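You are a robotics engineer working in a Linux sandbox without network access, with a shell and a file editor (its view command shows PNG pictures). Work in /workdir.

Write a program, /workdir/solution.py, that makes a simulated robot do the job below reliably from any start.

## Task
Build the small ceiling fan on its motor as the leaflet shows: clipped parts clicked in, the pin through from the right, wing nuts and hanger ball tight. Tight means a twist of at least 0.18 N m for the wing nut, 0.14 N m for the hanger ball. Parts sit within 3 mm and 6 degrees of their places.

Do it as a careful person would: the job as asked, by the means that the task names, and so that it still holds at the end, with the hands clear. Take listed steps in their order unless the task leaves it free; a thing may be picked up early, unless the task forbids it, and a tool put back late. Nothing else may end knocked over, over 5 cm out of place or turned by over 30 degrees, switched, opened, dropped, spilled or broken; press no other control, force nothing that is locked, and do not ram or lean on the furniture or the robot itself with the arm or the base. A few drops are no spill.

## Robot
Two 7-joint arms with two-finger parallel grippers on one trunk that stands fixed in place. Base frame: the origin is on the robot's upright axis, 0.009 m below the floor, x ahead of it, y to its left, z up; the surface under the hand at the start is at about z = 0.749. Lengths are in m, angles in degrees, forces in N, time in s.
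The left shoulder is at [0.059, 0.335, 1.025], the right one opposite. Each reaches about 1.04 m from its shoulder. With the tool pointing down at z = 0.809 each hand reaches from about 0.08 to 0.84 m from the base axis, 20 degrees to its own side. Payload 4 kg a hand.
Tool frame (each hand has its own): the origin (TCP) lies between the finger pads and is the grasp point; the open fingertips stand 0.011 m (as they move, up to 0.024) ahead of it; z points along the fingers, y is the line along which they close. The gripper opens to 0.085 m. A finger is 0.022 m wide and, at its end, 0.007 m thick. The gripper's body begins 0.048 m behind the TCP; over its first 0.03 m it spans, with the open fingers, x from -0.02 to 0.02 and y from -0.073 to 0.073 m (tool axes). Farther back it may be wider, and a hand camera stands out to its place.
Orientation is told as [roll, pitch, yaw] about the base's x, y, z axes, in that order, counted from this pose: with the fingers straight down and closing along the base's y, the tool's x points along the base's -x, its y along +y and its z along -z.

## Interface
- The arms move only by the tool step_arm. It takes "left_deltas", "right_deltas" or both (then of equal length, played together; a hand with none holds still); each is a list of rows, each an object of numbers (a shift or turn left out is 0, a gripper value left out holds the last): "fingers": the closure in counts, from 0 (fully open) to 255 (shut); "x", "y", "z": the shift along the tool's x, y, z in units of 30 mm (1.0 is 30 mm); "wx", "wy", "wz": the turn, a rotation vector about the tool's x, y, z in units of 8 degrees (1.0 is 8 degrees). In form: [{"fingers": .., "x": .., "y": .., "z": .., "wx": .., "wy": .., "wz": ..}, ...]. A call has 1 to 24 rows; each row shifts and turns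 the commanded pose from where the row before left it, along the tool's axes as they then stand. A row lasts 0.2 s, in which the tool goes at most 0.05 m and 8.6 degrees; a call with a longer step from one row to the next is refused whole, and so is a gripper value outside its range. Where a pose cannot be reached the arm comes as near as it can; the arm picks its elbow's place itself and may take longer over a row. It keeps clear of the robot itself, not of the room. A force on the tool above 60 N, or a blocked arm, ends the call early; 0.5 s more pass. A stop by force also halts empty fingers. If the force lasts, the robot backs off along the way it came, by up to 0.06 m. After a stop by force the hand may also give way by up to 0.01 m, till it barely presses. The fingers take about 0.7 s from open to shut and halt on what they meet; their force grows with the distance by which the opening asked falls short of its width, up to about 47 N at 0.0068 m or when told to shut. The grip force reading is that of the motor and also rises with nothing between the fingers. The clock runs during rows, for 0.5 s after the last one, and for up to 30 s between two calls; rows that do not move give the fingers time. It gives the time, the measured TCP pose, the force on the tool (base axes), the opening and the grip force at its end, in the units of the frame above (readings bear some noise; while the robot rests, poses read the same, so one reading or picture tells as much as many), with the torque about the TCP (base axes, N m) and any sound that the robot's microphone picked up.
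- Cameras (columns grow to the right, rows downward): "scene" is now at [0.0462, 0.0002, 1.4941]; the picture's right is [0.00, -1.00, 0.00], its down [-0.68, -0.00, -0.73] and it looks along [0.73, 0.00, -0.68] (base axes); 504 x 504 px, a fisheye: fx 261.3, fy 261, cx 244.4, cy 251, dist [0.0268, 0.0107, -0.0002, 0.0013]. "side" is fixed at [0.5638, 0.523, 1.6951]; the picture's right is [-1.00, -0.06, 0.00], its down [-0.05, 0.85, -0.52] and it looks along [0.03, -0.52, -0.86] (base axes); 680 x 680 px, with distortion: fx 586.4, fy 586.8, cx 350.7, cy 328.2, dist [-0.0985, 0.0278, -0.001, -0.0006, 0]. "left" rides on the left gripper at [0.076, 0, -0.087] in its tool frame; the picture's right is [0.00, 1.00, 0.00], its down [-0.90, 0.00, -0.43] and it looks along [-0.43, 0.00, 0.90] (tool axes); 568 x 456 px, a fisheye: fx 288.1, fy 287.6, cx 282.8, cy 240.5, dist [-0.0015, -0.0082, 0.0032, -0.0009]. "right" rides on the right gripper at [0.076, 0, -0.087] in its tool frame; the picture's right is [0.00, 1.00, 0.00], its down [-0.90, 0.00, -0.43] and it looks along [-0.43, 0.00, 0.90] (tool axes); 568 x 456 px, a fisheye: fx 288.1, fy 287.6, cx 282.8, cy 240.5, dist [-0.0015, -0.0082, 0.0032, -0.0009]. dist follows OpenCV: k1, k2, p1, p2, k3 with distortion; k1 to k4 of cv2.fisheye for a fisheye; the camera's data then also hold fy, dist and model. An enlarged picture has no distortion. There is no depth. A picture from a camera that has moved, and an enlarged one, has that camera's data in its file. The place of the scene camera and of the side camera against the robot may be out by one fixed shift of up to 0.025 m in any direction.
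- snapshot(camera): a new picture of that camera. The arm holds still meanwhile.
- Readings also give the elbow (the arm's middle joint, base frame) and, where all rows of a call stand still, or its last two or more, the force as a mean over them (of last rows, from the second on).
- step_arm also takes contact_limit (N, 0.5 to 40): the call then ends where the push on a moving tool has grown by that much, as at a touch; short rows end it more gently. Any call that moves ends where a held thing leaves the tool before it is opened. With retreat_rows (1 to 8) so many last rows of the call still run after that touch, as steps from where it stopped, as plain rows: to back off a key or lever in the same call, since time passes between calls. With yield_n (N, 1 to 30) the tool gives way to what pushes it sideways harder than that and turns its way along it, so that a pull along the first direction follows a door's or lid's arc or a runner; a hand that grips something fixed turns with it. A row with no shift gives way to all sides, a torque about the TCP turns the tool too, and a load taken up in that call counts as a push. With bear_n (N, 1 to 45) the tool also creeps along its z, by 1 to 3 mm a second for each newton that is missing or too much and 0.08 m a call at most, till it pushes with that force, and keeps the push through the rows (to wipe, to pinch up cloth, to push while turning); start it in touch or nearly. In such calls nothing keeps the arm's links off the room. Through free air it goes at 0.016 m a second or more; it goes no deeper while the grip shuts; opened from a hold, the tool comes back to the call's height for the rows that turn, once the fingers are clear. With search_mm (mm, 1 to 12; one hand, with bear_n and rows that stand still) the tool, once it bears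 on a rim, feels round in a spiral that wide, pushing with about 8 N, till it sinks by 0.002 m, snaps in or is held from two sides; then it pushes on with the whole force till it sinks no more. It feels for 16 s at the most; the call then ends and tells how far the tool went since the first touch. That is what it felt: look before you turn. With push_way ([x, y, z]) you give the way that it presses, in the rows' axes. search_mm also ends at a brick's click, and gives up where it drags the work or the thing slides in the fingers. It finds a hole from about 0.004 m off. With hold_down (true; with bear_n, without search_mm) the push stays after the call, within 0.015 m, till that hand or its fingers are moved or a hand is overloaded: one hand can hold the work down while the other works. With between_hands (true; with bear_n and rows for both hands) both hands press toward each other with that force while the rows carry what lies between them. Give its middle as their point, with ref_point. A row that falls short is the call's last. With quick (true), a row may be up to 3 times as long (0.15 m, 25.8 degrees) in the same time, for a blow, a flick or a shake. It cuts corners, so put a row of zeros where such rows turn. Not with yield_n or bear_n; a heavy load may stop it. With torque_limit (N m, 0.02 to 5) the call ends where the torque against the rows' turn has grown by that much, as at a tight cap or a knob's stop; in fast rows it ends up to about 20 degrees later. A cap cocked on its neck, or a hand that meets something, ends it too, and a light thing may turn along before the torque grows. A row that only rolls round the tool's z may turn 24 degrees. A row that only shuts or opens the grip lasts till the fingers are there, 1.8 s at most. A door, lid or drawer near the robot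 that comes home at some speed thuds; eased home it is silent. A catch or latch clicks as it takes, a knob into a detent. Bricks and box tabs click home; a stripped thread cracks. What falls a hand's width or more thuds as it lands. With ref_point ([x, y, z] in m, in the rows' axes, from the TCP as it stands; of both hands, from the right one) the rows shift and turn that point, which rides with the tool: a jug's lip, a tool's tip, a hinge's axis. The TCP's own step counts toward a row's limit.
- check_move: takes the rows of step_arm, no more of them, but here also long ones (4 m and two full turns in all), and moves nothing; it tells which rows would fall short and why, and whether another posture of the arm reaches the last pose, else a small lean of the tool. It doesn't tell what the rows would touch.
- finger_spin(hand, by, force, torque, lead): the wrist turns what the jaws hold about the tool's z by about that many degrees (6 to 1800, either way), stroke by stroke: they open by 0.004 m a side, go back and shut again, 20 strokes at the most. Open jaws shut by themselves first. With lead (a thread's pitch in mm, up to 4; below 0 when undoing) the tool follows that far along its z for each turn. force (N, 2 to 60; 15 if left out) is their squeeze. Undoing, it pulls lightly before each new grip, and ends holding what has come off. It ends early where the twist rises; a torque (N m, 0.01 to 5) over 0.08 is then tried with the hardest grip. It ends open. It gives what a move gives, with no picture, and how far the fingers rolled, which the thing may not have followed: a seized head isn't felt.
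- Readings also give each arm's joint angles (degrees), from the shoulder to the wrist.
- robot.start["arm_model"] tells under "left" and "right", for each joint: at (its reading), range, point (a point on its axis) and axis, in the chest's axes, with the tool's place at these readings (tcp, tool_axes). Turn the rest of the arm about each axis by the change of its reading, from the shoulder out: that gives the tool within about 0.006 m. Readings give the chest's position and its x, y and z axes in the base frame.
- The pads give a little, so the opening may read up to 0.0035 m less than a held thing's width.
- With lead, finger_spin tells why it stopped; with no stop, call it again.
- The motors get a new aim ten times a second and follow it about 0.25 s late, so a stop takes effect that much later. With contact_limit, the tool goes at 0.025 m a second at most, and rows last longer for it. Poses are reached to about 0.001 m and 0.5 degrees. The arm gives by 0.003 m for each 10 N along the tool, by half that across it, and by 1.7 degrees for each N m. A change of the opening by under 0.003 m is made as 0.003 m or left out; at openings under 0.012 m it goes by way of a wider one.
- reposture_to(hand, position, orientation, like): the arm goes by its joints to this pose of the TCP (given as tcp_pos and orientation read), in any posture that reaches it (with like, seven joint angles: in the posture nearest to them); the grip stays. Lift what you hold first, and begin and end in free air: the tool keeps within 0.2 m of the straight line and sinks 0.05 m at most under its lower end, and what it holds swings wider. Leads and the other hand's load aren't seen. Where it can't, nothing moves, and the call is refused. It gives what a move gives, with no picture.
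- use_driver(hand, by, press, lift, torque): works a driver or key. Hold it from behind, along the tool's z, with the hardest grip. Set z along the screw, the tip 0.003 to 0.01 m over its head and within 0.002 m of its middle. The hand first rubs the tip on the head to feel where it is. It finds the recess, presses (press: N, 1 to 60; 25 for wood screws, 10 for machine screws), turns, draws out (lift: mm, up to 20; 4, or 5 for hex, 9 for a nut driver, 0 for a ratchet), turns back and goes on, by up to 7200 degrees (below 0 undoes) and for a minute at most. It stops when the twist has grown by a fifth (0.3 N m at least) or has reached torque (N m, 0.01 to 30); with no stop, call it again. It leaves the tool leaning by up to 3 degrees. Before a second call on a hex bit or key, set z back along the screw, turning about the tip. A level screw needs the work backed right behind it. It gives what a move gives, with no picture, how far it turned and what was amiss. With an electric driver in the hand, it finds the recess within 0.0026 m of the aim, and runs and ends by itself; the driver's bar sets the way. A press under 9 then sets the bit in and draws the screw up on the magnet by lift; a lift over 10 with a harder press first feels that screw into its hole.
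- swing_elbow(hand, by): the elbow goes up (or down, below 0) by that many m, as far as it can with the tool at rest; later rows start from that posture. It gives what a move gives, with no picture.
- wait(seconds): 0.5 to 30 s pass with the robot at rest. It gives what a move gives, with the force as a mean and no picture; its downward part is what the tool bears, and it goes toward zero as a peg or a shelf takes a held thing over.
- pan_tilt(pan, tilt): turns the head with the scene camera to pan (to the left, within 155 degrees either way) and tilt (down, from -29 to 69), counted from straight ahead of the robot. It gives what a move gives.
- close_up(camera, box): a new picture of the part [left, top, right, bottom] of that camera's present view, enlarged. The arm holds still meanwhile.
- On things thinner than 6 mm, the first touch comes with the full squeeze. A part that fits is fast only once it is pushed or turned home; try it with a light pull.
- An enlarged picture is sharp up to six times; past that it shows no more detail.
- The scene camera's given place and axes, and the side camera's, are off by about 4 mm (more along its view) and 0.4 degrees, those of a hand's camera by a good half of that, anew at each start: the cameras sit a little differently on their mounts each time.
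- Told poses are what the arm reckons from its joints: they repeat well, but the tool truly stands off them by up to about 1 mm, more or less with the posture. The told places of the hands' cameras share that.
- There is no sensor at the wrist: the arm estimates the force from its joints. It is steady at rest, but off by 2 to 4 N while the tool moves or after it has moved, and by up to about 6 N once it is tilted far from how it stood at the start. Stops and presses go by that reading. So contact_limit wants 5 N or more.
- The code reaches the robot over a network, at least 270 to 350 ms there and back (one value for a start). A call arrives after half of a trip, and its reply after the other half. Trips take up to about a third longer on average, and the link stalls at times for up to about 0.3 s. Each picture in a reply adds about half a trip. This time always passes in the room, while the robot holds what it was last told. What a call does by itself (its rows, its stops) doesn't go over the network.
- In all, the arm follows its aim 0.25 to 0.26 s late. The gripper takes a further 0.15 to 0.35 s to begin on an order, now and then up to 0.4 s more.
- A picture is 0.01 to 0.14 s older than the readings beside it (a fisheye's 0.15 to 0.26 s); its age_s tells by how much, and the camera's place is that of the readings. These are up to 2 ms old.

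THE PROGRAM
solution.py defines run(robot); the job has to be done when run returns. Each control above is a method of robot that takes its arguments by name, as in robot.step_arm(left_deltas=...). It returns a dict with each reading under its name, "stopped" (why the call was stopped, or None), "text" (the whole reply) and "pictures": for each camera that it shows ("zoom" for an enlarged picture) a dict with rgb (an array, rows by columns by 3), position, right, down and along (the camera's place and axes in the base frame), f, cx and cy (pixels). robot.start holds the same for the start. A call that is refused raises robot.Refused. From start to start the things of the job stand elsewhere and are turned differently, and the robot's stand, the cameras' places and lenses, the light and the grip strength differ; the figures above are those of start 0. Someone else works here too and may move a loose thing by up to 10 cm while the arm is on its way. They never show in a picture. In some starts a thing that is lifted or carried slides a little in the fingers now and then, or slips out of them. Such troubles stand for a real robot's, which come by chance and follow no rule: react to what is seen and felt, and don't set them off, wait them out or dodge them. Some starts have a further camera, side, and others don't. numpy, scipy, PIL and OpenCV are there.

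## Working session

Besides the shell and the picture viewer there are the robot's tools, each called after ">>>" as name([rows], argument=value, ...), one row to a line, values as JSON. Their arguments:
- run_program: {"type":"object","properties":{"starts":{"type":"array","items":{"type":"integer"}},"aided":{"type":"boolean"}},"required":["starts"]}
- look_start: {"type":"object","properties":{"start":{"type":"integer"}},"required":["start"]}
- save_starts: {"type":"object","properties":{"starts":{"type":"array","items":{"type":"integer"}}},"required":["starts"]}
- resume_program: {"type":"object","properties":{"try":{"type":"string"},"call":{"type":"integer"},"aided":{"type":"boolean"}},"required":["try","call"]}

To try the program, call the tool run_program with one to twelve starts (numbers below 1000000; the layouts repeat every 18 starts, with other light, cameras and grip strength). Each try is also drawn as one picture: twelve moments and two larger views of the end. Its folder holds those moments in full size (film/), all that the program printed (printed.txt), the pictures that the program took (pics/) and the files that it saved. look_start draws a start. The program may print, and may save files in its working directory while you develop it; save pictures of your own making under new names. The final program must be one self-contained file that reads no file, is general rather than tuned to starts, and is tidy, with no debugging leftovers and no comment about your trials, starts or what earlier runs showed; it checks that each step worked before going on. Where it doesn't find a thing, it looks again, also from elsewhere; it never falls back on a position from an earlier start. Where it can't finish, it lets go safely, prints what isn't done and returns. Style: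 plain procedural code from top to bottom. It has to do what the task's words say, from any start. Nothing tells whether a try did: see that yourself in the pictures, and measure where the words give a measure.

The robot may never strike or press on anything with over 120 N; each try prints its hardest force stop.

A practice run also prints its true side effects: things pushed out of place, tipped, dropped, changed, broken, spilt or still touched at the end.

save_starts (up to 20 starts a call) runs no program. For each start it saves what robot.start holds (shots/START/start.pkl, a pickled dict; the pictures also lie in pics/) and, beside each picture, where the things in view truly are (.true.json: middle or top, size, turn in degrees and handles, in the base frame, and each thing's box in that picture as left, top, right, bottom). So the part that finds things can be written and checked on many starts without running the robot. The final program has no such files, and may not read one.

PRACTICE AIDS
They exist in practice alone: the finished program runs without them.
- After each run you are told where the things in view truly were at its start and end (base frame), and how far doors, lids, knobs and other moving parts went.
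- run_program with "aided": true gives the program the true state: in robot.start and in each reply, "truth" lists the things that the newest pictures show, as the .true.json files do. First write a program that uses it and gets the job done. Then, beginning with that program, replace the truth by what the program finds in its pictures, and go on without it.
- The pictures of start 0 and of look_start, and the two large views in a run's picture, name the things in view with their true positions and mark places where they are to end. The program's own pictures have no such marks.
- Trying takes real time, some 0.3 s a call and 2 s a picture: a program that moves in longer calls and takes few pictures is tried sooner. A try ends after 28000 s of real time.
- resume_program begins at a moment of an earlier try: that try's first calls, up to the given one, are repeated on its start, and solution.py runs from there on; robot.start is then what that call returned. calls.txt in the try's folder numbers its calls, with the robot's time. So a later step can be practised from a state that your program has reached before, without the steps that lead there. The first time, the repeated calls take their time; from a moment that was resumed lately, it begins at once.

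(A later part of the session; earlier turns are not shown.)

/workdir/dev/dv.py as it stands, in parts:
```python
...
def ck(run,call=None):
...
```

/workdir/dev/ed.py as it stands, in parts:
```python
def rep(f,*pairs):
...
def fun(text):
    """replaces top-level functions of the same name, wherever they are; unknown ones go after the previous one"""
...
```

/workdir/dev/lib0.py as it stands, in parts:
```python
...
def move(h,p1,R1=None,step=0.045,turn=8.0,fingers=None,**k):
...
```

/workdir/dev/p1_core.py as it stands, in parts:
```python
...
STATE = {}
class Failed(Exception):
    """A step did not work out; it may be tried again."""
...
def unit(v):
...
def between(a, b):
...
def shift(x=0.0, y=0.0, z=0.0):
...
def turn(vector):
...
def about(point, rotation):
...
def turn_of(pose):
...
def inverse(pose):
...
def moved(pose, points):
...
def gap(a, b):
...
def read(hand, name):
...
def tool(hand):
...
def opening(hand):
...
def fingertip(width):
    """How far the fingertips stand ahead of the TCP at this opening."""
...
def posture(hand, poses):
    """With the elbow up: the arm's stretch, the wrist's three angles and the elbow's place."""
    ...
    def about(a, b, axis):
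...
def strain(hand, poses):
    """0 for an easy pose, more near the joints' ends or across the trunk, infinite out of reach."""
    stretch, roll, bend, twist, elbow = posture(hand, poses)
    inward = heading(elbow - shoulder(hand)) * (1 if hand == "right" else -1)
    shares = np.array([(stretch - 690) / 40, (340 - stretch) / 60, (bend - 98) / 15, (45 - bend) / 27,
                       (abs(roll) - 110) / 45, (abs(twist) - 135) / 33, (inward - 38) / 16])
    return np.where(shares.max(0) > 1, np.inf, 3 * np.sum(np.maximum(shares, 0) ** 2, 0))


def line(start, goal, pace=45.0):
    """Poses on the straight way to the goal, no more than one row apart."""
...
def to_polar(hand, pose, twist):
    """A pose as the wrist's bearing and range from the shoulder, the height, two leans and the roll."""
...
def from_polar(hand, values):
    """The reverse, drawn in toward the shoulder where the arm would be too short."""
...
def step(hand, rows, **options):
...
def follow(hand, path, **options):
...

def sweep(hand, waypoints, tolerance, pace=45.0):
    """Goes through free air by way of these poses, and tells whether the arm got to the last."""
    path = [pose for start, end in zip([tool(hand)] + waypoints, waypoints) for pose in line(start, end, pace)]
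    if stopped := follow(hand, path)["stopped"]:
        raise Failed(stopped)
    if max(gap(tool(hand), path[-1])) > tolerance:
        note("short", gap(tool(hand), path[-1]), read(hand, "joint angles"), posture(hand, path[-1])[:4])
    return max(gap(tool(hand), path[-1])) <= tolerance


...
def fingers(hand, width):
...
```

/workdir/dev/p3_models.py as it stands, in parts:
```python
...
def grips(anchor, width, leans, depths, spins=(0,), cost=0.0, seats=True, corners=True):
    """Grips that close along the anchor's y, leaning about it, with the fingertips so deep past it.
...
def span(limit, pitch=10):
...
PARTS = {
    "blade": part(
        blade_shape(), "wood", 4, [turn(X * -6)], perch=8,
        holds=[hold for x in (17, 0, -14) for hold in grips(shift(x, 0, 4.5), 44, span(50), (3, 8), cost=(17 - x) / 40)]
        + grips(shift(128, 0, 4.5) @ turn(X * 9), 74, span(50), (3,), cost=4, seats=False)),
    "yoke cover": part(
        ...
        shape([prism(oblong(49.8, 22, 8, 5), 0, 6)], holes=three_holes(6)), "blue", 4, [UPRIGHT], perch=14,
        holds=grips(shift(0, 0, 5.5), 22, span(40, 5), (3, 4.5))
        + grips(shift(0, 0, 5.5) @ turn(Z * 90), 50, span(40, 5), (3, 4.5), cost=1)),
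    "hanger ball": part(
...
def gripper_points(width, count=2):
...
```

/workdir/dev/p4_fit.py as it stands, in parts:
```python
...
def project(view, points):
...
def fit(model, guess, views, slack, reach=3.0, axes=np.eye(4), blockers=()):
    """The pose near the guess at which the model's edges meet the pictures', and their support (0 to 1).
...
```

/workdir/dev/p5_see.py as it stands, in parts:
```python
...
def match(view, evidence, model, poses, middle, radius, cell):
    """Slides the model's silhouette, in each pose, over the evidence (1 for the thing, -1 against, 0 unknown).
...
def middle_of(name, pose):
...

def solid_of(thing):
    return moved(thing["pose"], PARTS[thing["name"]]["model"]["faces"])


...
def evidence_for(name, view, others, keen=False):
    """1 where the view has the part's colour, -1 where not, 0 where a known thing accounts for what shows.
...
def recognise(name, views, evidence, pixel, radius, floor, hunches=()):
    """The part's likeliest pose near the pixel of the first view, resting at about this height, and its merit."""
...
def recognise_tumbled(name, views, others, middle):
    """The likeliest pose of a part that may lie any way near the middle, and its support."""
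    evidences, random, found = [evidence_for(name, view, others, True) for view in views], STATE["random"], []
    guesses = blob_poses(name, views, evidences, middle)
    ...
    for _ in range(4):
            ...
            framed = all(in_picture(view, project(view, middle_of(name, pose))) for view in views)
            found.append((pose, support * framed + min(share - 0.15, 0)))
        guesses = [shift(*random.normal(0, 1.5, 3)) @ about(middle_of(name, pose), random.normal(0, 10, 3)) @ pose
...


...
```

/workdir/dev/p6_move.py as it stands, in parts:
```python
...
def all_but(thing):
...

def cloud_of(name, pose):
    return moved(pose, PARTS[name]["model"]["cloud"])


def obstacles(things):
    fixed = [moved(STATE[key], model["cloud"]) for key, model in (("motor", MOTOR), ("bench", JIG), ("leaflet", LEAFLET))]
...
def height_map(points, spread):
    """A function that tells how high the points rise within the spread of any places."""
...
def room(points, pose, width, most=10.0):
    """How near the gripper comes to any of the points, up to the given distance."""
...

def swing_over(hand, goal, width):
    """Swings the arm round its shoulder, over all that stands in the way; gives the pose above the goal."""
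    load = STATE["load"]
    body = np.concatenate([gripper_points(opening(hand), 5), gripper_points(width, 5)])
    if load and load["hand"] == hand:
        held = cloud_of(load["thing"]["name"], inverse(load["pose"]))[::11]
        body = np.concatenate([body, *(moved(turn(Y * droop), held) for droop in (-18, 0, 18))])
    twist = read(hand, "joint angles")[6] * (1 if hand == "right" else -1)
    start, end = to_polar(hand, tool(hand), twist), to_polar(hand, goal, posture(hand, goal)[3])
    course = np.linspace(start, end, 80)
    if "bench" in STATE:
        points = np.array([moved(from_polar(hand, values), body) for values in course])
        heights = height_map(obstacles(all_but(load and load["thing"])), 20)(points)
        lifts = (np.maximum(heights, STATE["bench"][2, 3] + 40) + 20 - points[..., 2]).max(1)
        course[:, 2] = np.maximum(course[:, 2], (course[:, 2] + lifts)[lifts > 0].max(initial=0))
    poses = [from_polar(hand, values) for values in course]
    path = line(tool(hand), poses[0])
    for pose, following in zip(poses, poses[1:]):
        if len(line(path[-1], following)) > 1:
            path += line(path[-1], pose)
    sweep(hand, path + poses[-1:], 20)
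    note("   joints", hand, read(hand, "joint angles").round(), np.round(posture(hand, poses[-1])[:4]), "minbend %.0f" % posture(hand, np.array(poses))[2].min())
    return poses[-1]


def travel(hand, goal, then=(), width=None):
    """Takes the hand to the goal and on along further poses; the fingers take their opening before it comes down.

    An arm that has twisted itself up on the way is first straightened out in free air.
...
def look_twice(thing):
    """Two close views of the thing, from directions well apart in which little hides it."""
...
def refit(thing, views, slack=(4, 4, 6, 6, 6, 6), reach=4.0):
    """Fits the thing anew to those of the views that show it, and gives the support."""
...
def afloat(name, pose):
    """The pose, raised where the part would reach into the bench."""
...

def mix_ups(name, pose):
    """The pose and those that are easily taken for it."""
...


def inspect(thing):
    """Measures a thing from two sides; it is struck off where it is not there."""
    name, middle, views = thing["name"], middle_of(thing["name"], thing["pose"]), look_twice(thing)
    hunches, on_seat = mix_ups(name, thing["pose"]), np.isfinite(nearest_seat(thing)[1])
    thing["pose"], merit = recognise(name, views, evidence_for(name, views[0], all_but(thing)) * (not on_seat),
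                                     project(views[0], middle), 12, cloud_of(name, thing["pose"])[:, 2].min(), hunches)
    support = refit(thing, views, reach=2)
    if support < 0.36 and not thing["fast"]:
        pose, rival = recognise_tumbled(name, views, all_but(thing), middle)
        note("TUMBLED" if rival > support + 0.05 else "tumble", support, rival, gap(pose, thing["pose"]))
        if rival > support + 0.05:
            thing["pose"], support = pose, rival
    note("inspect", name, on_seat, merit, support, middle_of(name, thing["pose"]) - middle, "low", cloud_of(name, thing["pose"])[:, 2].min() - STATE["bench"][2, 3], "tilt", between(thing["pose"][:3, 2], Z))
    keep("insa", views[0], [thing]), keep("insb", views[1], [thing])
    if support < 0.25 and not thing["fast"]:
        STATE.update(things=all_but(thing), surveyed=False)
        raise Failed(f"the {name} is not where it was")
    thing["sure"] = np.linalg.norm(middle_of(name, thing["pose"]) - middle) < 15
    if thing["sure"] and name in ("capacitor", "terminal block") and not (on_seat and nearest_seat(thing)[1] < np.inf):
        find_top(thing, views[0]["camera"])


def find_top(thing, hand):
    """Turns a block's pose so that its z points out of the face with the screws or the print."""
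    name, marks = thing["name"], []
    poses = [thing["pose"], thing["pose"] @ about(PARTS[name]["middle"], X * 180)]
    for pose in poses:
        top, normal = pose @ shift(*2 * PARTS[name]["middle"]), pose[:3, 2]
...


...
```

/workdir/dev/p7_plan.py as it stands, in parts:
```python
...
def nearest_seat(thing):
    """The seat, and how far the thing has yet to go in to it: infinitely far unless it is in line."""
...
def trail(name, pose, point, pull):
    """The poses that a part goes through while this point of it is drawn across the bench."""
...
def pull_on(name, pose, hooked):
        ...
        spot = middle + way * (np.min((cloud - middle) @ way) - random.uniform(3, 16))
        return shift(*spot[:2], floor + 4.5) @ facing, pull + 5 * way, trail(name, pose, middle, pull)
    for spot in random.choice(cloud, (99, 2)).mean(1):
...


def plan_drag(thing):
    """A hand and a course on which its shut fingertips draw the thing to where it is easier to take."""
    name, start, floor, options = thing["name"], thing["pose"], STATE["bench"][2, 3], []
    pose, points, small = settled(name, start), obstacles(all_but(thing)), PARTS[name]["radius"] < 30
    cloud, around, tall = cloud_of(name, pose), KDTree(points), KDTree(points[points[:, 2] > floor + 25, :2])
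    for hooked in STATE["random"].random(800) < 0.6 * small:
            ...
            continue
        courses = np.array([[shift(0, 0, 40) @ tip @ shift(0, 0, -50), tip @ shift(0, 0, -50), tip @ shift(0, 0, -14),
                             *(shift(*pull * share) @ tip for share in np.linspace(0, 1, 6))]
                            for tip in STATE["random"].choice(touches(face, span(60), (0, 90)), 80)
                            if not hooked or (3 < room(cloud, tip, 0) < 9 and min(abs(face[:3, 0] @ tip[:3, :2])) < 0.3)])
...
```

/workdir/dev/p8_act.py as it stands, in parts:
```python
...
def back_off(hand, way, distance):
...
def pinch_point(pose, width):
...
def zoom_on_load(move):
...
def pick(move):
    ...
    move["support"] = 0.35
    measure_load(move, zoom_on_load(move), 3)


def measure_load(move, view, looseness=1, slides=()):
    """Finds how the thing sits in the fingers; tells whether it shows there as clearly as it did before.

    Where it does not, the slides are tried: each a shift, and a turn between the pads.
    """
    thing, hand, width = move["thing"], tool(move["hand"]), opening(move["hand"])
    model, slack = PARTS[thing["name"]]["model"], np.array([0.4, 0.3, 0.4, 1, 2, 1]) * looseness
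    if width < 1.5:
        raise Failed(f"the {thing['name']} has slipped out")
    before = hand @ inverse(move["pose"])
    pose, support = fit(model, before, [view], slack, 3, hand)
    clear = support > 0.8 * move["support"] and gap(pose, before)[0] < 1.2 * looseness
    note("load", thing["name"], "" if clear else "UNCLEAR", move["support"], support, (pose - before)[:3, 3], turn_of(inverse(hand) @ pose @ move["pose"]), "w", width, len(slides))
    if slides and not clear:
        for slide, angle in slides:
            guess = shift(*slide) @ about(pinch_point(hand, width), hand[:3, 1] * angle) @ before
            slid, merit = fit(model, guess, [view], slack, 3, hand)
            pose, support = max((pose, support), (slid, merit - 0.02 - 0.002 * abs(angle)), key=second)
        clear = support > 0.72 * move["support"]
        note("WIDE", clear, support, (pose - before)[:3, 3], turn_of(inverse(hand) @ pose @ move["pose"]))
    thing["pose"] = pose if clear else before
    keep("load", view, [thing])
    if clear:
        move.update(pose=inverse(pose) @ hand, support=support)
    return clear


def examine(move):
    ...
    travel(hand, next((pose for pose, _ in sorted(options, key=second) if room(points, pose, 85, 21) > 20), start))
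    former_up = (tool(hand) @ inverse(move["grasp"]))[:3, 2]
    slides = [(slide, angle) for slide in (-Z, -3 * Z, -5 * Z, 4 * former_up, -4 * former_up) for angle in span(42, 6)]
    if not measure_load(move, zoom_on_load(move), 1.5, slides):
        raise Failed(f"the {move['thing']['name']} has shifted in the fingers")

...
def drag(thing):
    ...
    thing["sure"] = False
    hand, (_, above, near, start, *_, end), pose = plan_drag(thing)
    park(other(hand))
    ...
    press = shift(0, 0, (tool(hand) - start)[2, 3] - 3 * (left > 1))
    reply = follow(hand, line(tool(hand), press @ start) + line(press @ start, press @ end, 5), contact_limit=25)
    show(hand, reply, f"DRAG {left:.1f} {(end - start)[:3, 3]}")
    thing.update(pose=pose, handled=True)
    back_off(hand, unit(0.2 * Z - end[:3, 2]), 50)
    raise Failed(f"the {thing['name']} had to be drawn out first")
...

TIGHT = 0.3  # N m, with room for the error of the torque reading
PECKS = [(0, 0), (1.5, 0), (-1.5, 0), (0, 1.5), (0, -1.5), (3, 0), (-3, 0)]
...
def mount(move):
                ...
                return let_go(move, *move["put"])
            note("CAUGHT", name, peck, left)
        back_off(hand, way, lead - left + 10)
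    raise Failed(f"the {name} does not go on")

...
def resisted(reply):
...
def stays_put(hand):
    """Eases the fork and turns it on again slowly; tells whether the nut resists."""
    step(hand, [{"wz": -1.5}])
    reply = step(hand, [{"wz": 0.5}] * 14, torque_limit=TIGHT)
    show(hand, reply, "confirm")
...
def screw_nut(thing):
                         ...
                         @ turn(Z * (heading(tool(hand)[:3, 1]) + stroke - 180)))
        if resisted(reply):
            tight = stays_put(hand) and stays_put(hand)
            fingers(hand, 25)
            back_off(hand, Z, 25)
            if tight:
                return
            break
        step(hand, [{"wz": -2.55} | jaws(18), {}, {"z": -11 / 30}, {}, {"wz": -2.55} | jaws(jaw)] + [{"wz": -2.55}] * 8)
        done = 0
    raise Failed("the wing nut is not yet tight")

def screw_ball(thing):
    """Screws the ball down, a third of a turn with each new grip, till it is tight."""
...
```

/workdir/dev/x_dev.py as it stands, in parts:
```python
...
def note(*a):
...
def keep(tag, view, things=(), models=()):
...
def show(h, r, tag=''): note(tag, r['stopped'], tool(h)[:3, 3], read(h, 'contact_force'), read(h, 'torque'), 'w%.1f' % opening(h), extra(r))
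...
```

View /workdir/my/a.png

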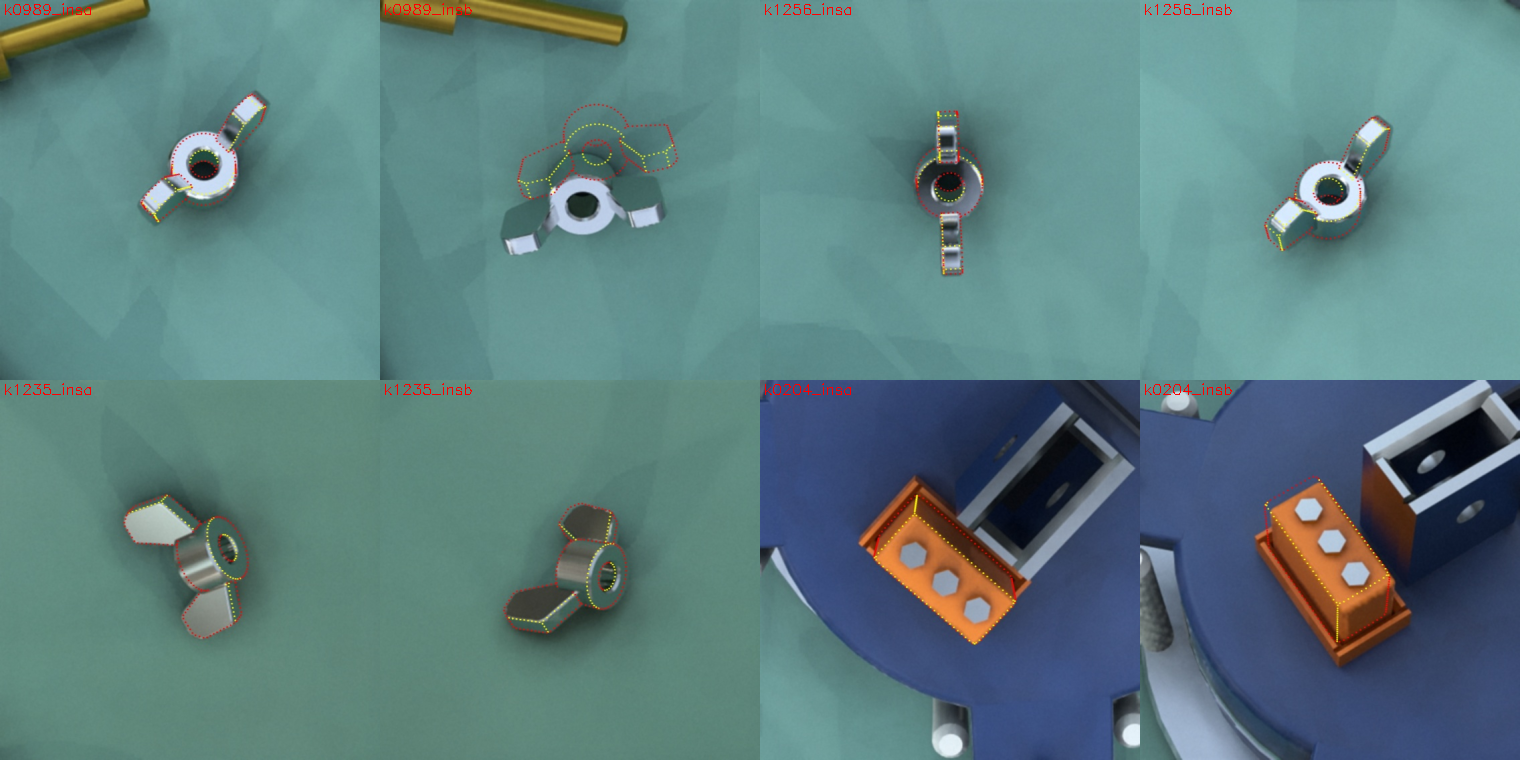

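```bash
cd /workdir; cat > /tmp/a.py <<'E'
import glob,re,numpy as np,collections
S=collections.defaultdict(list)
for f in glob.glob('/workdir/runs/032_*/log.txt'):
    L=open(f).read().splitlines()
    for i,l in enumerate(L[:-1]):
        m=re.match(r'\d+ t\d+ (inspect|pick|let go) (wing nut|terminal block|hanger ball|yoke cover|\w+) (.*)',l)
        if not m: continue
        w=m[3].split(); s=float(w[{'inspect':2,'pick':4,'let go':0}[m[1]]])
        n=L[i+1]; k='?' if ' err' not in n else 'bad' if '!!!' in n else 'ok'
        S[m[1],m[2],k].append(s)
for k in sorted(S):
    v=sorted(S[k]); print(*k,len(v),v[-6:] if k[2]=='bad' else v[:7],'med',v[len(v)//2])
E
python3 /tmp/a.py; ./Q 032 9 955 990
```

```text
inspect blade bad 1 [0.58] med 0.58
inspect blade ok 85 [0.42, 0.45, 0.55, 0.56, 0.57, 0.57, 0.57] med 0.64
inspect canopy ok 13 [0.42, 0.43, 0.47, 0.5, 0.5, 0.55, 0.57] med 0.57
inspect capacitor ? 31 [0.31, 0.32, 0.35, 0.35, 0.35, 0.36, 0.36] med 0.4
inspect clamp ok 57 [0.32, 0.34, 0.35, 0.36, 0.37, 0.37, 0.37] med 0.52
inspect downrod bad 1 [0.45] med 0.45
inspect downrod ok 14 [0.39, 0.4, 0.44, 0.44, 0.45, 0.5, 0.51] med 0.51
inspect hanger ball ? 26 [0.32, 0.32, 0.37, 0.38, 0.39, 0.4, 0.41] med 0.5
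inspect pin ok 28 [0.39, 0.4, 0.44, 0.45, 0.47, 0.47, 0.48] med 0.51
inspect terminal block ? 34 [0.0, 0.0, 0.0, 0.41, 0.44, 0.45, 0.46] med 0.54
inspect wing nut bad 6 [0.0, 0.0, 0.01, 0.18, 0.18, 0.32] med 0.18
inspect wing nut ok 161 [0.22, 0.23, 0.25, 0.25, 0.26, 0.27, 0.27] med 0.41
inspect yoke cover ok 27 [0.31, 0.33, 0.33, 0.34, 0.34, 0.36, 0.36] med 0.42
let go blade ok 55 [0.62, 0.63, 0.64, 0.65, 0.65, 0.66, 0.67] med 0.72
let go canopy ok 12 [0.41, 0.43, 0.48, 0.48, 0.5, 0.51, 0.51] med 0.51
let go capacitor ? 20 [0.19, 0.28, 0.36, 0.39, 0.42, 0.44, 0.45] med 0.53
let go clamp ok 48 [0.56, 0.56, 0.58, 0.59, 0.61, 0.61, 0.61] med 0.66
let go downrod bad 1 [0.47] med 0.47
let go downrod ok 13 [0.32, 0.33, 0.4, 0.42, 0.43, 0.43, 0.44] med 0.44
let go hanger ball ? 11 [0.39, 0.49, 0.51, 0.52, 0.52, 0.53, 0.54] med 0.53
let go pin ok 15 [0.4, 0.5, 0.5, 0.51, 0.52, 0.54, 0.54] med 0.55
let go terminal block ? 20 [0.28, 0.3, 0.51, 0.53, 0.54, 0.59, 0.6] med 0.65
let go wing nut bad 20 [0.19, 0.2, 0.2, 0.21, 0.21, 0.22] med 0.16
let go wing nut ok 64 [0.16, 0.21, 0.23, 0.24, 0.25, 0.27, 0.3] med 0.49
let go yoke cover ok 20 [0.25, 0.25, 0.3, 0.31, 0.31, 0.33, 0.36] med 0.45
pick blade ok 57 [0.55, 0.56, 0.56, 0.58, 0.59, 0.61, 0.61] med 0.68
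pick canopy ok 12 [0.4, 0.41, 0.49, 0.49, 0.49, 0.5, 0.5] med 0.5
pick capacitor ? 21 [0.01, 0.43, 0.47, 0.48, 0.48, 0.49, 0.5] med 0.56
pick clamp ok 54 [0.38, 0.39, 0.43, 0.45, 0.45, 0.45, 0.46] med 0.6
pick downrod bad 1 [0.47] med 0.47
pick downrod ok 13 [0.37, 0.41, 0.47, 0.47, 0.48, 0.49, 0.5] med 0.5
pick hanger ball ? 12 [0.45, 0.49, 0.51, 0.53, 0.54, 0.54, 0.56] med 0.56
pick pin ok 15 [0.41, 0.43, 0.45, 0.45, 0.49, 0.5, 0.51] med 0.51
pick terminal block ? 23 [0.0, 0.0, 0.0, 0.52, 0.56, 0.62, 0.63] med 0.65
pick wing nut bad 4 [0.0, 0.0, 0.0, 0.11] med 0.0
pick wing nut ok 85 [0.15, 0.28, 0.31, 0.36, 0.36, 0.36, 0.36] med 0.44
pick yoke cover ok 20 [0.44, 0.45, 0.46, 0.47, 0.5, 0.5, 0.52] med 0.55
964 inspect nut True 0.40 0.41 [0.71 0.01 0.98] low 64.72 tilt 1.39
965 FITTED nut [-0.33 -0.79 0.98] 1.39 failures 1
973 TUMBLED 0.26 0.32 (8.05 147.73)
973 inspect nut False 0.53 0.32 [-3.21 0.2 -8.79] low -14.35 tilt 146.50
973 err!!! insb nut [-2.2 1.3 -7.94] tilt 147/0
979 pick nut right lean 13.00 support 0.11 shift [-0.76 -0.4 0.03]
979 err!!! pick nut [-2.96 0.89 -7.92] tilt 146/0
979 FAILED advance (nut) the nut has moved
989 tumble 0.18 0.19 (21.64 104.84)
989 inspect nut False 0.41 0.18 [7.4 2.04 -5.72] low -13.84 tilt 0.48
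989 err!!! insb nut [4.44 2.93 -13.64] tilt 0/0
989 FAILED advance (nut) the nut is not where it was
```

```bash
cd /workdir; W=120 ./L 032 12 704 741; W=120 ./L 032 7 884 915 | grep -v "   err"; W=120 ./L 032 14 1100 1125 | grep -v "   err"
```

```text
706 t1213 feel None [-0.27 1.27 -0.71] [2.7 3.8 2.3]
708 t1216 shut [-0.17 -0.43 1.09] [1.7 3.5 2.3] 30.80 31 40.8
711 t1219 load wing nut UNCLEAR 0.35 0.27 [-0.13 -0.23 0.88] [-0.06 -0.18 0.09] w 30.80 0
711 t1219 err load wing nut [-1.15 1.85 -0.86] tilt 90/90
712 t1221 == CHECKPOINT picked wing nut
716 t1228 load wing nut 0.35 0.30 [0.06 -0.17 -0.06] [-0.04 -0.24 -0.05] w 30.80 0
716 t1228 err load wing nut [-0.07 -0.65 2.31] tilt 0/1
716 t1228 motor 0.50 [-0.15 -0.07 0.4 ]
720 t1234 feel TOUCH [0.97 -3.86 3.56] [0.7 -9.2 6.8]
721 t1235 feel None [0. -0.1 3.34] [-0.4 -11.1 11.1]
721 t1235 CAUGHT wing nut [0. 0. 0.] 3.34
722 t1236 short (4.52 0.28) [-6.6 60.4 -23.4 73.4 -35.7 58.6 115.7] (590.10 55.73 68.02 126.10)
723 t1237 short (4.09 0.55) [-6.5 60.1 -23.3 73.8 -35.6 58.1 115.7] (590.10 55.73 68.02 126.10)
725 t1239 feel TOUCH [0.5 -1.28 5.96] [3. -4.6 1.9]
726 t1240 feel None [0.3 -0.4 3.51] [1.3 -6.1 7.6]
727 t1241 feel None [0.1 -0.1 3.41] [0.1 -7.6 13.2]
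727 t1241 CAUGHT wing nut [0.27 -1.47 0. ] 3.41
728 t1242 short (5.70 0.59) [-6.5 60.1 -23.5 73.8 -35.3 57.9 115.5] (589.86 55.88 67.82 126.00)
729 t1243 short (5.70 0.74) [-6.4 60.2 -23.4 73.5 -35.3 58.2 114.9] (589.86 55.88 67.82 126.00)
730 t1244 short (5.39 0.76) [-6.5 59.8 -23.6 74.1 -35.3 57.5 115.3] (589.86 55.88 67.82 126.00)
730 t1244 FAILED advance (wing nut) the arm fell short
735 t1252 load wing nut UNCLEAR 0.30 0.17 [0. -0.01 0.02] [-0.01 0.16 0. ] w 3.90 0
735 t1252 err!!! load wing nut [-1.48 3.14 3.47] tilt 90/91
736 t1254 feel TOUCH [0.03 0.37 14.29] [1.2 2.1 2.7]
740 t1259 let go wing nut 0.06 (0.34 0.34) inf
740 t1259 err!!! left wing nut [-9.67 23.15 10.31] tilt 90/0
885 t1570 load wing nut UNCLEAR 0.35 0.27 [-0.04 -0.25 0.09] [-0.23 2.49 0.58] w 31.20 0
885 t1570 err load wing nut [0.87 1.06 0.15] tilt 90/90
886 t1572 == CHECKPOINT picked wing nut
890 t1579 load wing nut 0.35 0.32 [-0.11 0. 0.02] [-0.26 -0.1 -0.04] w 31.20 0
890 t1579 err load wing nut [-0.61 0.21 0.97] tilt 0/0
890 t1579 motor 0.51 [-0.05 -0.18 0.39]
894 t1584 feel TOUCH [0.65 0.21 5.29] [-1.9 -2.1 1.9]
895 t1586 feel TOUCH [-1.3 -3.9 3.28] [-0.9 -3.5 5.2]
896 t1587 feel None [0. 0. 3.28] [-1.9 -4.9 8.7]
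896 t1587 CAUGHT wing nut [0. 0. 0.] 3.28
897 t1588 short (4.23 0.42) [-23.5 63.5 -35.8 73.3 -27.4 41.8 100.2] (591.96 63.71 57.37 119.28)
898 t1589 short (4.09 0.52) [-23.4 63.4 -35.7 73.3 -27.2 41.9 100. ] (591.96 63.71 57.37 119.28)
900 t1592 feel TOUCH [0.1 -1.16 6.19] [1.2 -1.1 1.4]
901 t1593 feel None [0.4 -0.6 3.99] [-0.7 -2.1 7.3]
902 t1594 feel None [0.1 -0.1 3.79] [-2.4 -3.1 12.5]
902 t1594 CAUGHT wing nut [-0.45 -1.43 0. ] 3.79
903 t1595 short (5.64 0.58) [-23.5 63.4 -35.9 73.5 -27.1 41.4 100. ] (592.60 63.75 57.25 119.00)
904 t1596 short (5.56 0.81) [-23.1 63.5 -35.5 72.5 -26.8 42.7 99.3] (592.60 63.75 57.25 119.00)
905 t1597 short (5.23 0.84) [-23.1 63.2 -35.6 73.1 -26.7 41.8 99.7] (592.60 63.75 57.25 119.00)
905 t1597 FAILED advance (wing nut) the arm fell short
910 t1606 load wing nut UNCLEAR 0.32 0.18 [-0. 0. -0.] [0. -0.06 0.01] w 4.00 0
910 t1606 err!!! load wing nut [3.97 1.21 4.15] tilt 90/92
911 t1608 feel TOUCH [0.58 0.16 14.18] [0.3 -0.7 2.9]
915 t1612 let go wing nut 0.06 (1.01 0.43) inf
915 t1612 err!!! left wing nut [24.76 7.16 10.46] tilt 91/0
1103 t1888 load wing nut 0.50 0.61 [-0.28 -0.02 -0.38] [0.5 0.48 -0.53] w 31.30 0
1103 t1888 err load wing nut [-1.28 0.64 -0.54] tilt 1/1
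1103 t1888 motor 0.44 [-1.28 -0.42 -0.96]
1107 t1893 feel None [0.07 0.51 4.58] [-5.1 -2.5 6.6]
1108 t1894 feel None [-0.1 -0.2 4.28] [-6.9 -3.4 11.4]
1108 t1894 CAUGHT wing nut [0. 0. 0.] 4.28
1112 t1898 feel None [-0.23 0.01 4.58] [-3.1 -1.5 6.8]
1113 t1899 feel None [0.1 0. 4.17] [-5.6 -2.4 11.8]
1113 t1899 CAUGHT wing nut [0.1 1.5 0. ] 4.17
1114 t1900 short (8.48 0.42) [6.2 67.1 24.3 57.1 -75. 82.1 -60.6] (652.15 55.18 71.40 -66.60)
1117 t1903 feel None [-0.42 1. 0.98] [-4.1 -0.7 4. ]
1118 t1904 feel None [0. 0. 1.05] [-4.5 -1. 5.2]
1122 t1909 let go wing nut 0.52 (0.46 0.55) 4.98
1122 t1909 err left wing nut [-0.31 -0.28 -0.11] tilt 0/0
```

```bash
cd /workdir; cat > /tmp/a.py <<'E'
from dv import *
for run,c in (('032_start12',712),('032_start7',886)):
    m=ck(run,c)['move']; g=shift(0,0,5.2)@m['place']@m['pose']
    th=[t for t in STATE['things'] if t['fitted']]
    print(run,m['hand'],'seat',moved(inverse(STATE['motor']),m['place'][:3,3]),'toolz',g[:3,2],'toolx',g[:3,0],'room',room(obstacles(th),g,31,30),'tip in nut',moved(m['pose'],Z*fingertip(31)), 'corners',moved(m['pose'],[[11,0,fingertip(31)],[-11,0,fingertip(31)]]))
E
./P /tmp/a.py; python3 dev/sheet.py my/a.png 4 400 runs/032_start12/k0711* runs/032_start12/k0716* runs/032_start7/k0885* runs/032_start7/k0890*
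```

```text
032_start12 right seat [-60.81 -60.81  10.9 ] toolz [-0.14  0.75 -0.64] toolx [-0.12  0.63  0.77] room 2.2968983872912374 tip in nut [-1.16  0.    5.49] corners [[ 5.91 -0.02 13.92]
 [-8.23  0.03 -2.94]]
032_start7 right seat [ 60.81 -60.81  10.9 ] toolz [ 0.24  0.73 -0.64] toolx [0.19 0.61 0.77] room 2.9565530214456546 tip in nut [-0.94 -0.03  6.13] corners [[ 6.07 -0.02 14.61]
 [-7.96 -0.04 -2.34]]
```

View /workdir/my/a.png

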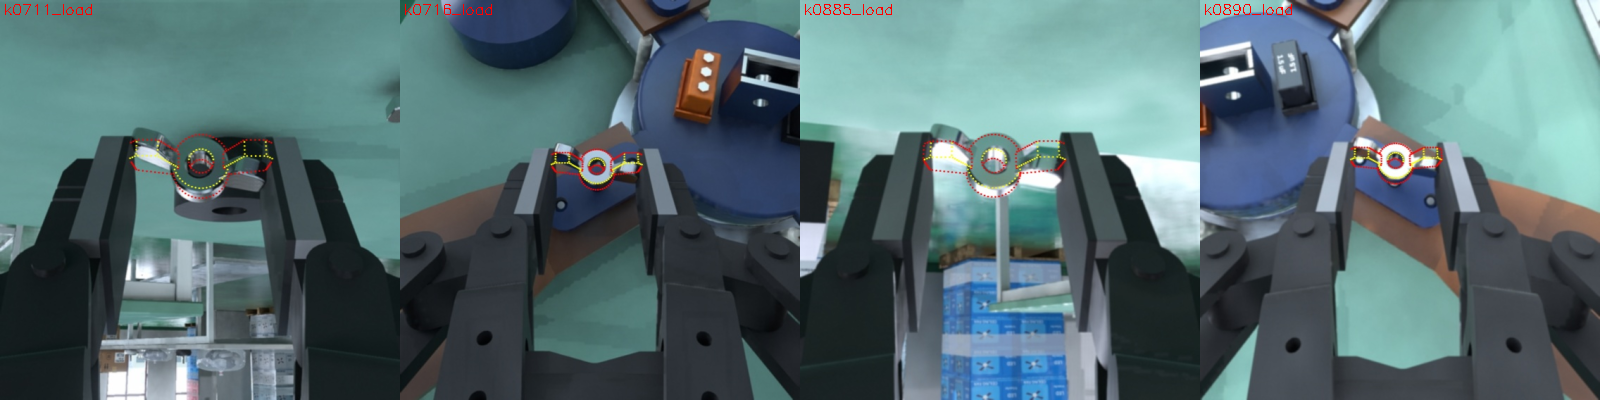

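```bash
cd /workdir; cat dev/ed.py | head -30; cat > /tmp/e.py <<'E'
from ed import *
rep('p1', '''(abs(roll) - 110) / 45, (abs(twist) - 135) / 33, (inward - 38) / 16])
    return np.where(shares.max(0) > 1, np.inf, 3 * np.sum(np.maximum(shares, 0) ** 2, 0))''',
'''(abs(roll) - 85) / 70, (abs(twist) - 135) / 33, (inward - 38) / 16])
    return np.where(shares.max(0) > 1, np.inf, np.tensordot([3, 3, 3, 3, 25, 3, 3], np.maximum(shares, 0) ** 2, 1))''')
rep('p3', '44, span(50), (3, 8), cost', '44, span(50), (3, 4, 8), cost',
 '''holds=grips(shift(0, 0, 5.5), 22, span(40, 5), (3, 4.5))
        + grips(shift(0, 0, 5.5) @ turn(Z * 90), 50, span(40, 5), (3, 4.5), cost=1)),''',
 '''holds=[hold for spin, width in ((0, 22), (90, 50)) for depth, cost in ((4.5, 0), (3, 3))
               for hold in grips(shift(0, 0, 5.5), width, span(40, 5), (depth,), (spin,), cost + spin / 90)]),''')
rep('p5', '''            found.append((pose, support * framed + min(share - 0.15, 0)))''',
'''            sunk = cloud_of(name, pose)[:, 2].min() < STATE["bench"][2, 3] - 3
            found.append((pose, support * (framed and not sunk) + min(share - 0.15, 0)))''',
'''def solid_of(thing):''', '''def cloud_of(name, pose):
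    return moved(pose, PARTS[name]["model"]["cloud"])


def solid_of(thing):''')
rep('p6', '''def cloud_of(name, pose):
    return moved(pose, PARTS[name]["model"]["cloud"])


''', '')
fun('''def swing_over(hand, goal, width):
    """Swings the arm round its shoulder, over all that stands in the way; gives the pose above the goal.

    A part is carried gently, and no higher than it has to go.
    """
    load, pace, slope = STATE["load"], 45, 0
    body = np.concatenate([gripper_points(opening(hand), 5), gripper_points(width, 5)])
    if load and load["hand"] == hand:
        held, pace, slope = cloud_of(load["thing"]["name"], inverse(load["pose"]))[::11], 28, 0.6
        body = np.concatenate([body, *(moved(turn(Y * droop), held) for droop in (-18, 0, 18))])
    twist = read(hand, "joint angles")[6] * (1 if hand == "right" else -1)
    start, end = to_polar(hand, tool(hand), twist), to_polar(hand, goal, posture(hand, goal)[3])
    course = np.linspace(start, end, 80)
    if "bench" in STATE:
        points = np.array([moved(from_polar(hand, values), body) for values in course])
        heights = height_map(obstacles(all_but(load and load["thing"])), 20)(points)
        lifts = (np.maximum(heights, STATE["bench"][2, 3] + 40) + 20 - points[..., 2]).max(1)
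        dips = slope * np.linalg.norm(points[:, None, 0, :2] - points[:, 0, :2], axis=2)
        course[:, 2] = np.maximum(course[:, 2], ((course[:, 2] + lifts) * (lifts > 0) - dips).max(1))
    poses = [from_polar(hand, values) for values in course]
    path = line(tool(hand), poses[0], pace)
    for pose, following in zip(poses, poses[1:]):
        if len(line(path[-1], following, pace)) > 1:
            path += line(path[-1], pose, pace)
    sweep(hand, path + poses[-1:], 20)
    note("   joints", hand, read(hand, "joint angles").round(), np.round(posture(hand, poses[-1])[:4]), "minbend %.0f" % posture(hand, np.array(poses))[2].min())
    return poses[-1]
''')
fun('''def inspect(thing):
    """Measures a thing from two sides; it is struck off where it is not there."""
    name = thing["name"]
    thing["pose"] = expected = afloat(name, thing["pose"])
    middle, views, on_seat = middle_of(name, expected), look_twice(thing), np.isfinite(nearest_seat(thing)[1])
    evidence = evidence_for(name, views[0], all_but(thing)) * (not on_seat)
    thing["pose"], merit = recognise(name, views, evidence, project(views[0], middle), 12,
                                     cloud_of(name, expected)[:, 2].min(), mix_ups(name, expected))
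    support = refit(thing, views, reach=2)
    if name == "wing nut" and merit > 0.3:
        support += 0.06  # its polished faces mirror the bench, so its edges are faint
    if support < 0.36 and not thing["fast"]:
        pose, rival = recognise_tumbled(name, views, all_but(thing), middle)
        note("TUMBLED" if rival > support + 0.05 else "tumble", support, rival, gap(pose, thing["pose"]))
        if rival > support + 0.05:
            thing["pose"], support = pose, rival
    if name in ("blade", "clamp") and thing["pose"][2, 2] < 0:
        thing["pose"] = turned_over(thing)
    note("inspect", name, on_seat, merit, support, middle_of(name, thing["pose"]) - middle, "low", cloud_of(name, thing["pose"])[:, 2].min() - STATE["bench"][2, 3], "tilt", between(thing["pose"][:3, 2], Z))
    keep("insa", views[0], [thing]), keep("insb", views[1], [thing])
    if support < 0.25 and not thing["fast"]:
        STATE.update(things=all_but(thing), surveyed=False)
        raise Failed(f"the {name} is not where it was")
    thing["sure"] = np.linalg.norm(middle_of(name, thing["pose"]) - middle) < 15
    if thing["sure"] and name in ("capacitor", "terminal block") and not (on_seat and nearest_seat(thing)[1] < np.inf):
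        find_top(thing, views[0]["camera"])
''')
rep('p6', '''def mix_ups(name, pose):''', '''def turned_over(thing):
    return thing["pose"] @ about(PARTS[thing["name"]]["middle"], X * 180)


def mix_ups(name, pose):''',
 '''[thing["pose"], thing["pose"] @ about(PARTS[name]["middle"], X * 180)]''', '''[thing["pose"], turned_over(thing)]''')
E
./P /tmp/e.py; grep -h "TUMBLED" -A2 runs/032_*/log.txt | grep -A1 -B1 "inspect wing" | sed 's/  */ /g; s/^\([0-9]*\) t[0-9]* //' | grep -v "^--" | paste - - - | sed 's/inspect wing nut//; s/insb wing nut//' | cut -c1-170
```

```text
def rep(f,*pairs):
    f='/workdir/dev/'+f; import glob; f=glob.glob(f+'*.py')[0]; s=open(f).read()
    for a,b in zip(pairs[::2],pairs[1::2]):
        assert s.count(a)==1,(s.count(a),a)
        s=s.replace(a,b)
    open(f,'w').write(s)
def fun(text):
    """replaces top-level functions of the same name, wherever they are; unknown ones go after the previous one"""
    import re,glob
    prev=None
    for body in re.split(r'\n\n\n(?=def )',text.strip('\n')):
        name=re.match(r'def (\w+)',body).group(1)
        def find(n):
            for f in sorted(glob.glob('/workdir/dev/p[0-9]*.py')):
                s=open(f).read(); m=re.search(r'^def %s\(.*?(?=\n\n\n\S|\n*\Z)'%n,s,re.S|re.M)
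                if m: return f,s,m
        r=find(name)
        if r: f,s,m=r; s=s[:m.start()]+body+s[m.end():]
        else: f,s,m=find(prev); s=s[:m.end()]+'\n\n\n'+body+s[m.end():]
        open(f,'w').write(s); prev=name
def drop(*names):
    import re,glob
    for n in names:
        for f in sorted(glob.glob('/workdir/dev/p[0-9]*.py')):
            s=open(f).read(); t=re.sub(r'\n\n\ndef %s\(.*?(?=\n\n\n\S|\n*\Z)'%n,'',s,flags=re.S)
            if t!=s: open(f,'w').write(t); break
        else: print('not found',n)
def after(anchor,*names):
    """moves these functions behind the anchor function"""
    import re,glob
TUMBLED 0.04 0.18 (22.65 126.60)	 False -0.44 0.18 [ 13.57 -20.05 -12.61] low -7.02 tilt 63.29	err!!!  [ 3.91 3.1 -2.29] tilt 63/0
TUMBLED 0.30 0.36 (1.30 8.20)	 False 0.63 0.36 [-0.07 -0.06 0.73] low 1.76 tilt 91.77	err  [ 1.28 -0.33 1.51] tilt 92/90
TUMBLED 0.29 0.39 (1.04 179.72)	 True 0.29 0.39 [ 0.27 -0.27 1.26] low 69.16 tilt 0.53	err  [ 1.12 -0.02 0.23] tilt 1/0
TUMBLED 0.12 0.40 (18.22 165.40)	 False 0.22 0.40 [-23.3 -7.07 -1.47] low 0.17 tilt 117.01	err  [0.69 0.44 0.47] tilt 117/117
TUMBLED 0.15 0.48 (11.28 176.13)	 True 0.15 0.48 [-7.25 9.93 -0.13] low 64.85 tilt 0.70	err  [-0.32 -0.3 0.29] tilt 1/1
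TUMBLED 0.03 0.43 (22.27 119.83)	 False -0.44 0.43 [-24.7 -7. -10.17] low 0.42 tilt 0.59	err  [0.06 0.16 0.29] tilt 1/0
TUMBLED 0.26 0.32 (8.05 147.73)	 False 0.53 0.32 [-3.21 0.2 -8.79] low -14.35 tilt 146.50	err!!!  [-2.2 1.3 -7.94] tilt 147/0
```

```bash
cd /workdir; cat > /tmp/e.py <<'E'
from ed import *
rep('p7', '''@ facing, pull + 5 * way, trail(name, pose, middle, pull)''', '''@ facing, pull, trail(name, pose, middle, pull)''',
'''    """A hand and a course on which its shut fingertips draw the thing to where it is easier to take."""''',
'''    """A hand and a course on which its shut fingertips draw the thing to where it is easier to take.

    The hand turns as the thing would by itself, so it does not matter how well the fingertips cling to it.
    """''',
'''        courses = np.array([[shift(0, 0, 40) @ tip @ shift(0, 0, -50), tip @ shift(0, 0, -50), tip @ shift(0, 0, -14),
                             *(shift(*pull * share) @ tip for share in np.linspace(0, 1, 6))]
''','''        motions = np.array(poses[::-4][::-1]) @ inverse(pose)
        courses = np.array([[shift(0, 0, 40) @ tip @ shift(0, 0, -50), tip @ shift(0, 0, -50), tip @ shift(0, 0, -14),
                             tip, *motions @ tip]
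''')
rep('p1', '''def sweep(hand, waypoints, tolerance, pace=45.0):
    """Goes through free air by way of these poses, and tells whether the arm got to the last."""
    path = [pose for start, end in zip([tool(hand)] + waypoints, waypoints) for pose in line(start, end, pace)]
''','''def path_through(hand, waypoints, pace):
    return [pose for start, end in zip([tool(hand), *waypoints], waypoints) for pose in line(start, end, pace)]


def sweep(hand, waypoints, tolerance, pace=45.0):
    """Goes through free air by way of these poses, and tells whether the arm got to the last."""
    path = path_through(hand, waypoints, pace)
''')
rep('p8', '''    hand, (_, above, near, start, *_, end), pose = plan_drag(thing)''', '''    hand, (_, above, near, start, *onward), pose = plan_drag(thing)''',
'''    reply = follow(hand, line(tool(hand), press @ start) + line(press @ start, press @ end, 5), contact_limit=25)
    show(hand, reply, f"DRAG {left:.1f} {(end - start)[:3, 3]}")''',
'''    reply = follow(hand, path_through(hand, press @ [start, *onward], 5), contact_limit=25)
    show(hand, reply, f"DRAG {left:.1f} {(onward[-1] - start)[:3, 3]} {gap(onward[-1], start)[1]:.0f}")''',
'''unit(0.2 * Z - end[:3, 2]), 50)''', '''unit(0.2 * Z - tool(hand)[:3, 2]), 50)''',
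'''    measure_load(move, zoom_on_load(move), 3)
''', '''    held = tool(hand) @ inverse(move["pose"])
    rolls = span(18, 9) if name == "wing nut" else ()  # a nut that lay on one wing may not have levelled itself
    measure_load(move, zoom_on_load(move), 3, [shift(0, 0, abs(roll) / 4) @ held @ turn(Z * roll) for roll in rolls])
''',
'''    former_up = (tool(hand) @ inverse(move["grasp"]))[:3, 2]
    slides = [(slide, angle) for slide in (-Z, -3 * Z, -5 * Z, 4 * former_up, -4 * former_up) for angle in span(42, 6)]
    if not measure_load(move, zoom_on_load(move), 1.5, slides):
''','''    pose, view = tool(hand), zoom_on_load(move)
    former_up, pinch = (pose @ inverse(move["grasp"]))[:3, 2], pinch_point(pose, move["width"])
    slides = [shift(*slide) @ about(pinch, pose[:3, 1] * angle) @ pose @ inverse(move["pose"])
              for slide in (-Z, -3 * Z, -5 * Z, 4 * former_up, -4 * former_up) for angle in span(42, 6)]
    if not (measure_load(move, view, 1.5) or measure_load(move, view, 1.5, slides)):
''',
'TIGHT = 0.3 ', 'TIGHT = 0.45 ',
'''            note("CAUGHT", name, peck, left)
        back_off(hand, way, lead - left + 10)''', '''            note("CAUGHT", name, peck, left)
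            back_off(hand, way, 7)
        back_off(hand, way, lead - left + 6)''',
'''    step(hand, [{"wz": -1.5}])
    reply = step(hand, [{"wz": 0.5}] * 14, torque_limit=TIGHT)''', '''    step(hand, [{"wz": -2.5}])
    reply = step(hand, [{"wz": 0.5}] * 18, torque_limit=TIGHT)''',
'''        if resisted(reply):
            fingers(hand, width + 10)
            fingers(hand, 0)
            reply = follow(hand, [about(centre, -Z * angle) @ tool(hand) for angle in range(3, 40, 3)], torque_limit=TIGHT)
            show(hand, reply, f"confirm {gap(tool(hand), stroke[0])[1]:.0f}")
        fingers(hand, width + 14)
        if resisted(reply):
            return back_off(hand, Z, 30)
''', '''        tight = resisted(reply) and holds_fast(hand, centre) and holds_fast(hand, centre)
        fingers(hand, width + 14)
        if tight:
            return back_off(hand, Z, 30)
''',
'''def screw_ball(thing):''', '''def holds_fast(hand, centre):
    """Grips the ball anew and turns it on slowly; tells whether it resists."""
    fingers(hand, opening(hand) + 10)
    fingers(hand, 0)
    reply = follow(hand, [about(centre, -Z * angle) @ tool(hand) for angle in range(3, 31, 3)], torque_limit=TIGHT)
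    show(hand, reply, "confirm")
    return resisted(reply)


def screw_ball(thing):''')
fun('''def measure_load(move, view, looseness=1, slides=()):
    """Finds how the thing sits in the fingers; tells whether it shows there as clearly as it did before.

    Slides are other poses into which it may have got.
    """
    thing, hand = move["thing"], tool(move["hand"])
    model, slack = PARTS[thing["name"]]["model"], np.array([0.4, 0.3, 0.4, 1, 2, 1]) * looseness
    if opening(move["hand"]) < 1.5:
        raise Failed(f"the {thing['name']} has slipped out")
    before = hand @ inverse(move["pose"])
    pose, support = fit(model, before, [view], slack, 3, hand)
    clear = support > 0.8 * move["support"] and gap(pose, before)[0] < 1.2 * looseness
    note("load", thing["name"], "" if clear else "UNCLEAR", move["support"], support, (pose - before)[:3, 3], turn_of(inverse(hand) @ pose @ move["pose"]), "w", opening(move["hand"]), len(slides))
    for slide in slides:
        slid, merit = fit(model, slide, [view], slack, 3, hand)
        pose, support = max((pose, support), (slid, merit - 0.02 - 0.002 * gap(slide, before)[1]), key=second)
        clear = support > 0.72 * move["support"]
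    note("WIDE" if len(slides) > 9 else "rolled", clear, support, (pose - before)[:3, 3], turn_of(inverse(hand) @ pose @ move["pose"])) if slides else None
    thing["pose"] = pose if clear else before
    keep("load", view, [thing])
    if clear:
        move.update(pose=inverse(pose) @ hand, support=support)
    return clear
''')
E
./P /tmp/e.py; grep -n "sweep(" dev/p*.py; cat /tmp/b.py | head -30
```

```text
dev/p1_core.py:211:def sweep(hand, waypoints, tolerance, pace=45.0):
dev/p1_core.py:226:            sweep(hand, [goal], 4, 15)
dev/p6_move.py:58:    sweep(hand, path + poses[-1:], 20)
dev/p6_move.py:81:    sweep(hand, [within_reach(hand, pose) for pose in (above, goal, *then)], 5)
dev/p8_act.py:49:            sweep(hand, [grasp], 3)
dev/p8_act.py:240:    sweep(hand, [before, shift(0, 0, 25) @ before], 8, 15)
dev/p8_act.py:331:        sweep(hand, stroke[int(gap(tool(hand), stroke[0])[1] / 8)::-1], 5)
from dv import *
import dv
dv.note=lambda *a:print(*a) if a[0].startswith('drag') else None
ims=[]
for s,name in ((7,'wing nut'),(9,'blade'),(10,'pin')):
    f=sorted(glob.glob(f'/workdir/runs/026_start{s}/ck_*.pkl'),key=lambda f:int(f.split('_')[-2]))[-2 if s!=8 else -3]
    STATE.update(pickle.load(open(f,'rb'))[0]); STATE['failures']=0
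    t=min((t for t in STATE['things'] if t['name']==name and not t['fitted']),key=lambda t:np.linalg.norm(middle_of(name,t['pose'])-STATE['motor'][:3,3])); t0=time.time()
    m=plan(t); print(s,m['cost'],m.get('width'),m.get('take'),round(time.time()-t0))
    if np.isinf(m['cost']):
        try: h,c,p=plan_drag(t)
        except Failed as e: print(e); continue
        ex=[moved(p,PARTS[name]['model']['faces']),moved(c[3],gripper_solid(0)[:96])]; print('  drag',h,(c[-1]-c[3])[:3,3],between(c[3][:3,2],-Z),round(time.time()-t0)); ims.append(topview(ex,400)); t['pose']=p; print('  then',plan(t)['cost'])
    else: g=settled(name,t['pose'])@m['pose']; print('  lean',between(g[:3,2],-Z)); ims.append(topview([moved(g,gripper_solid(m['take'][1])[:64])],400,200))
sheet(ims,3)
```

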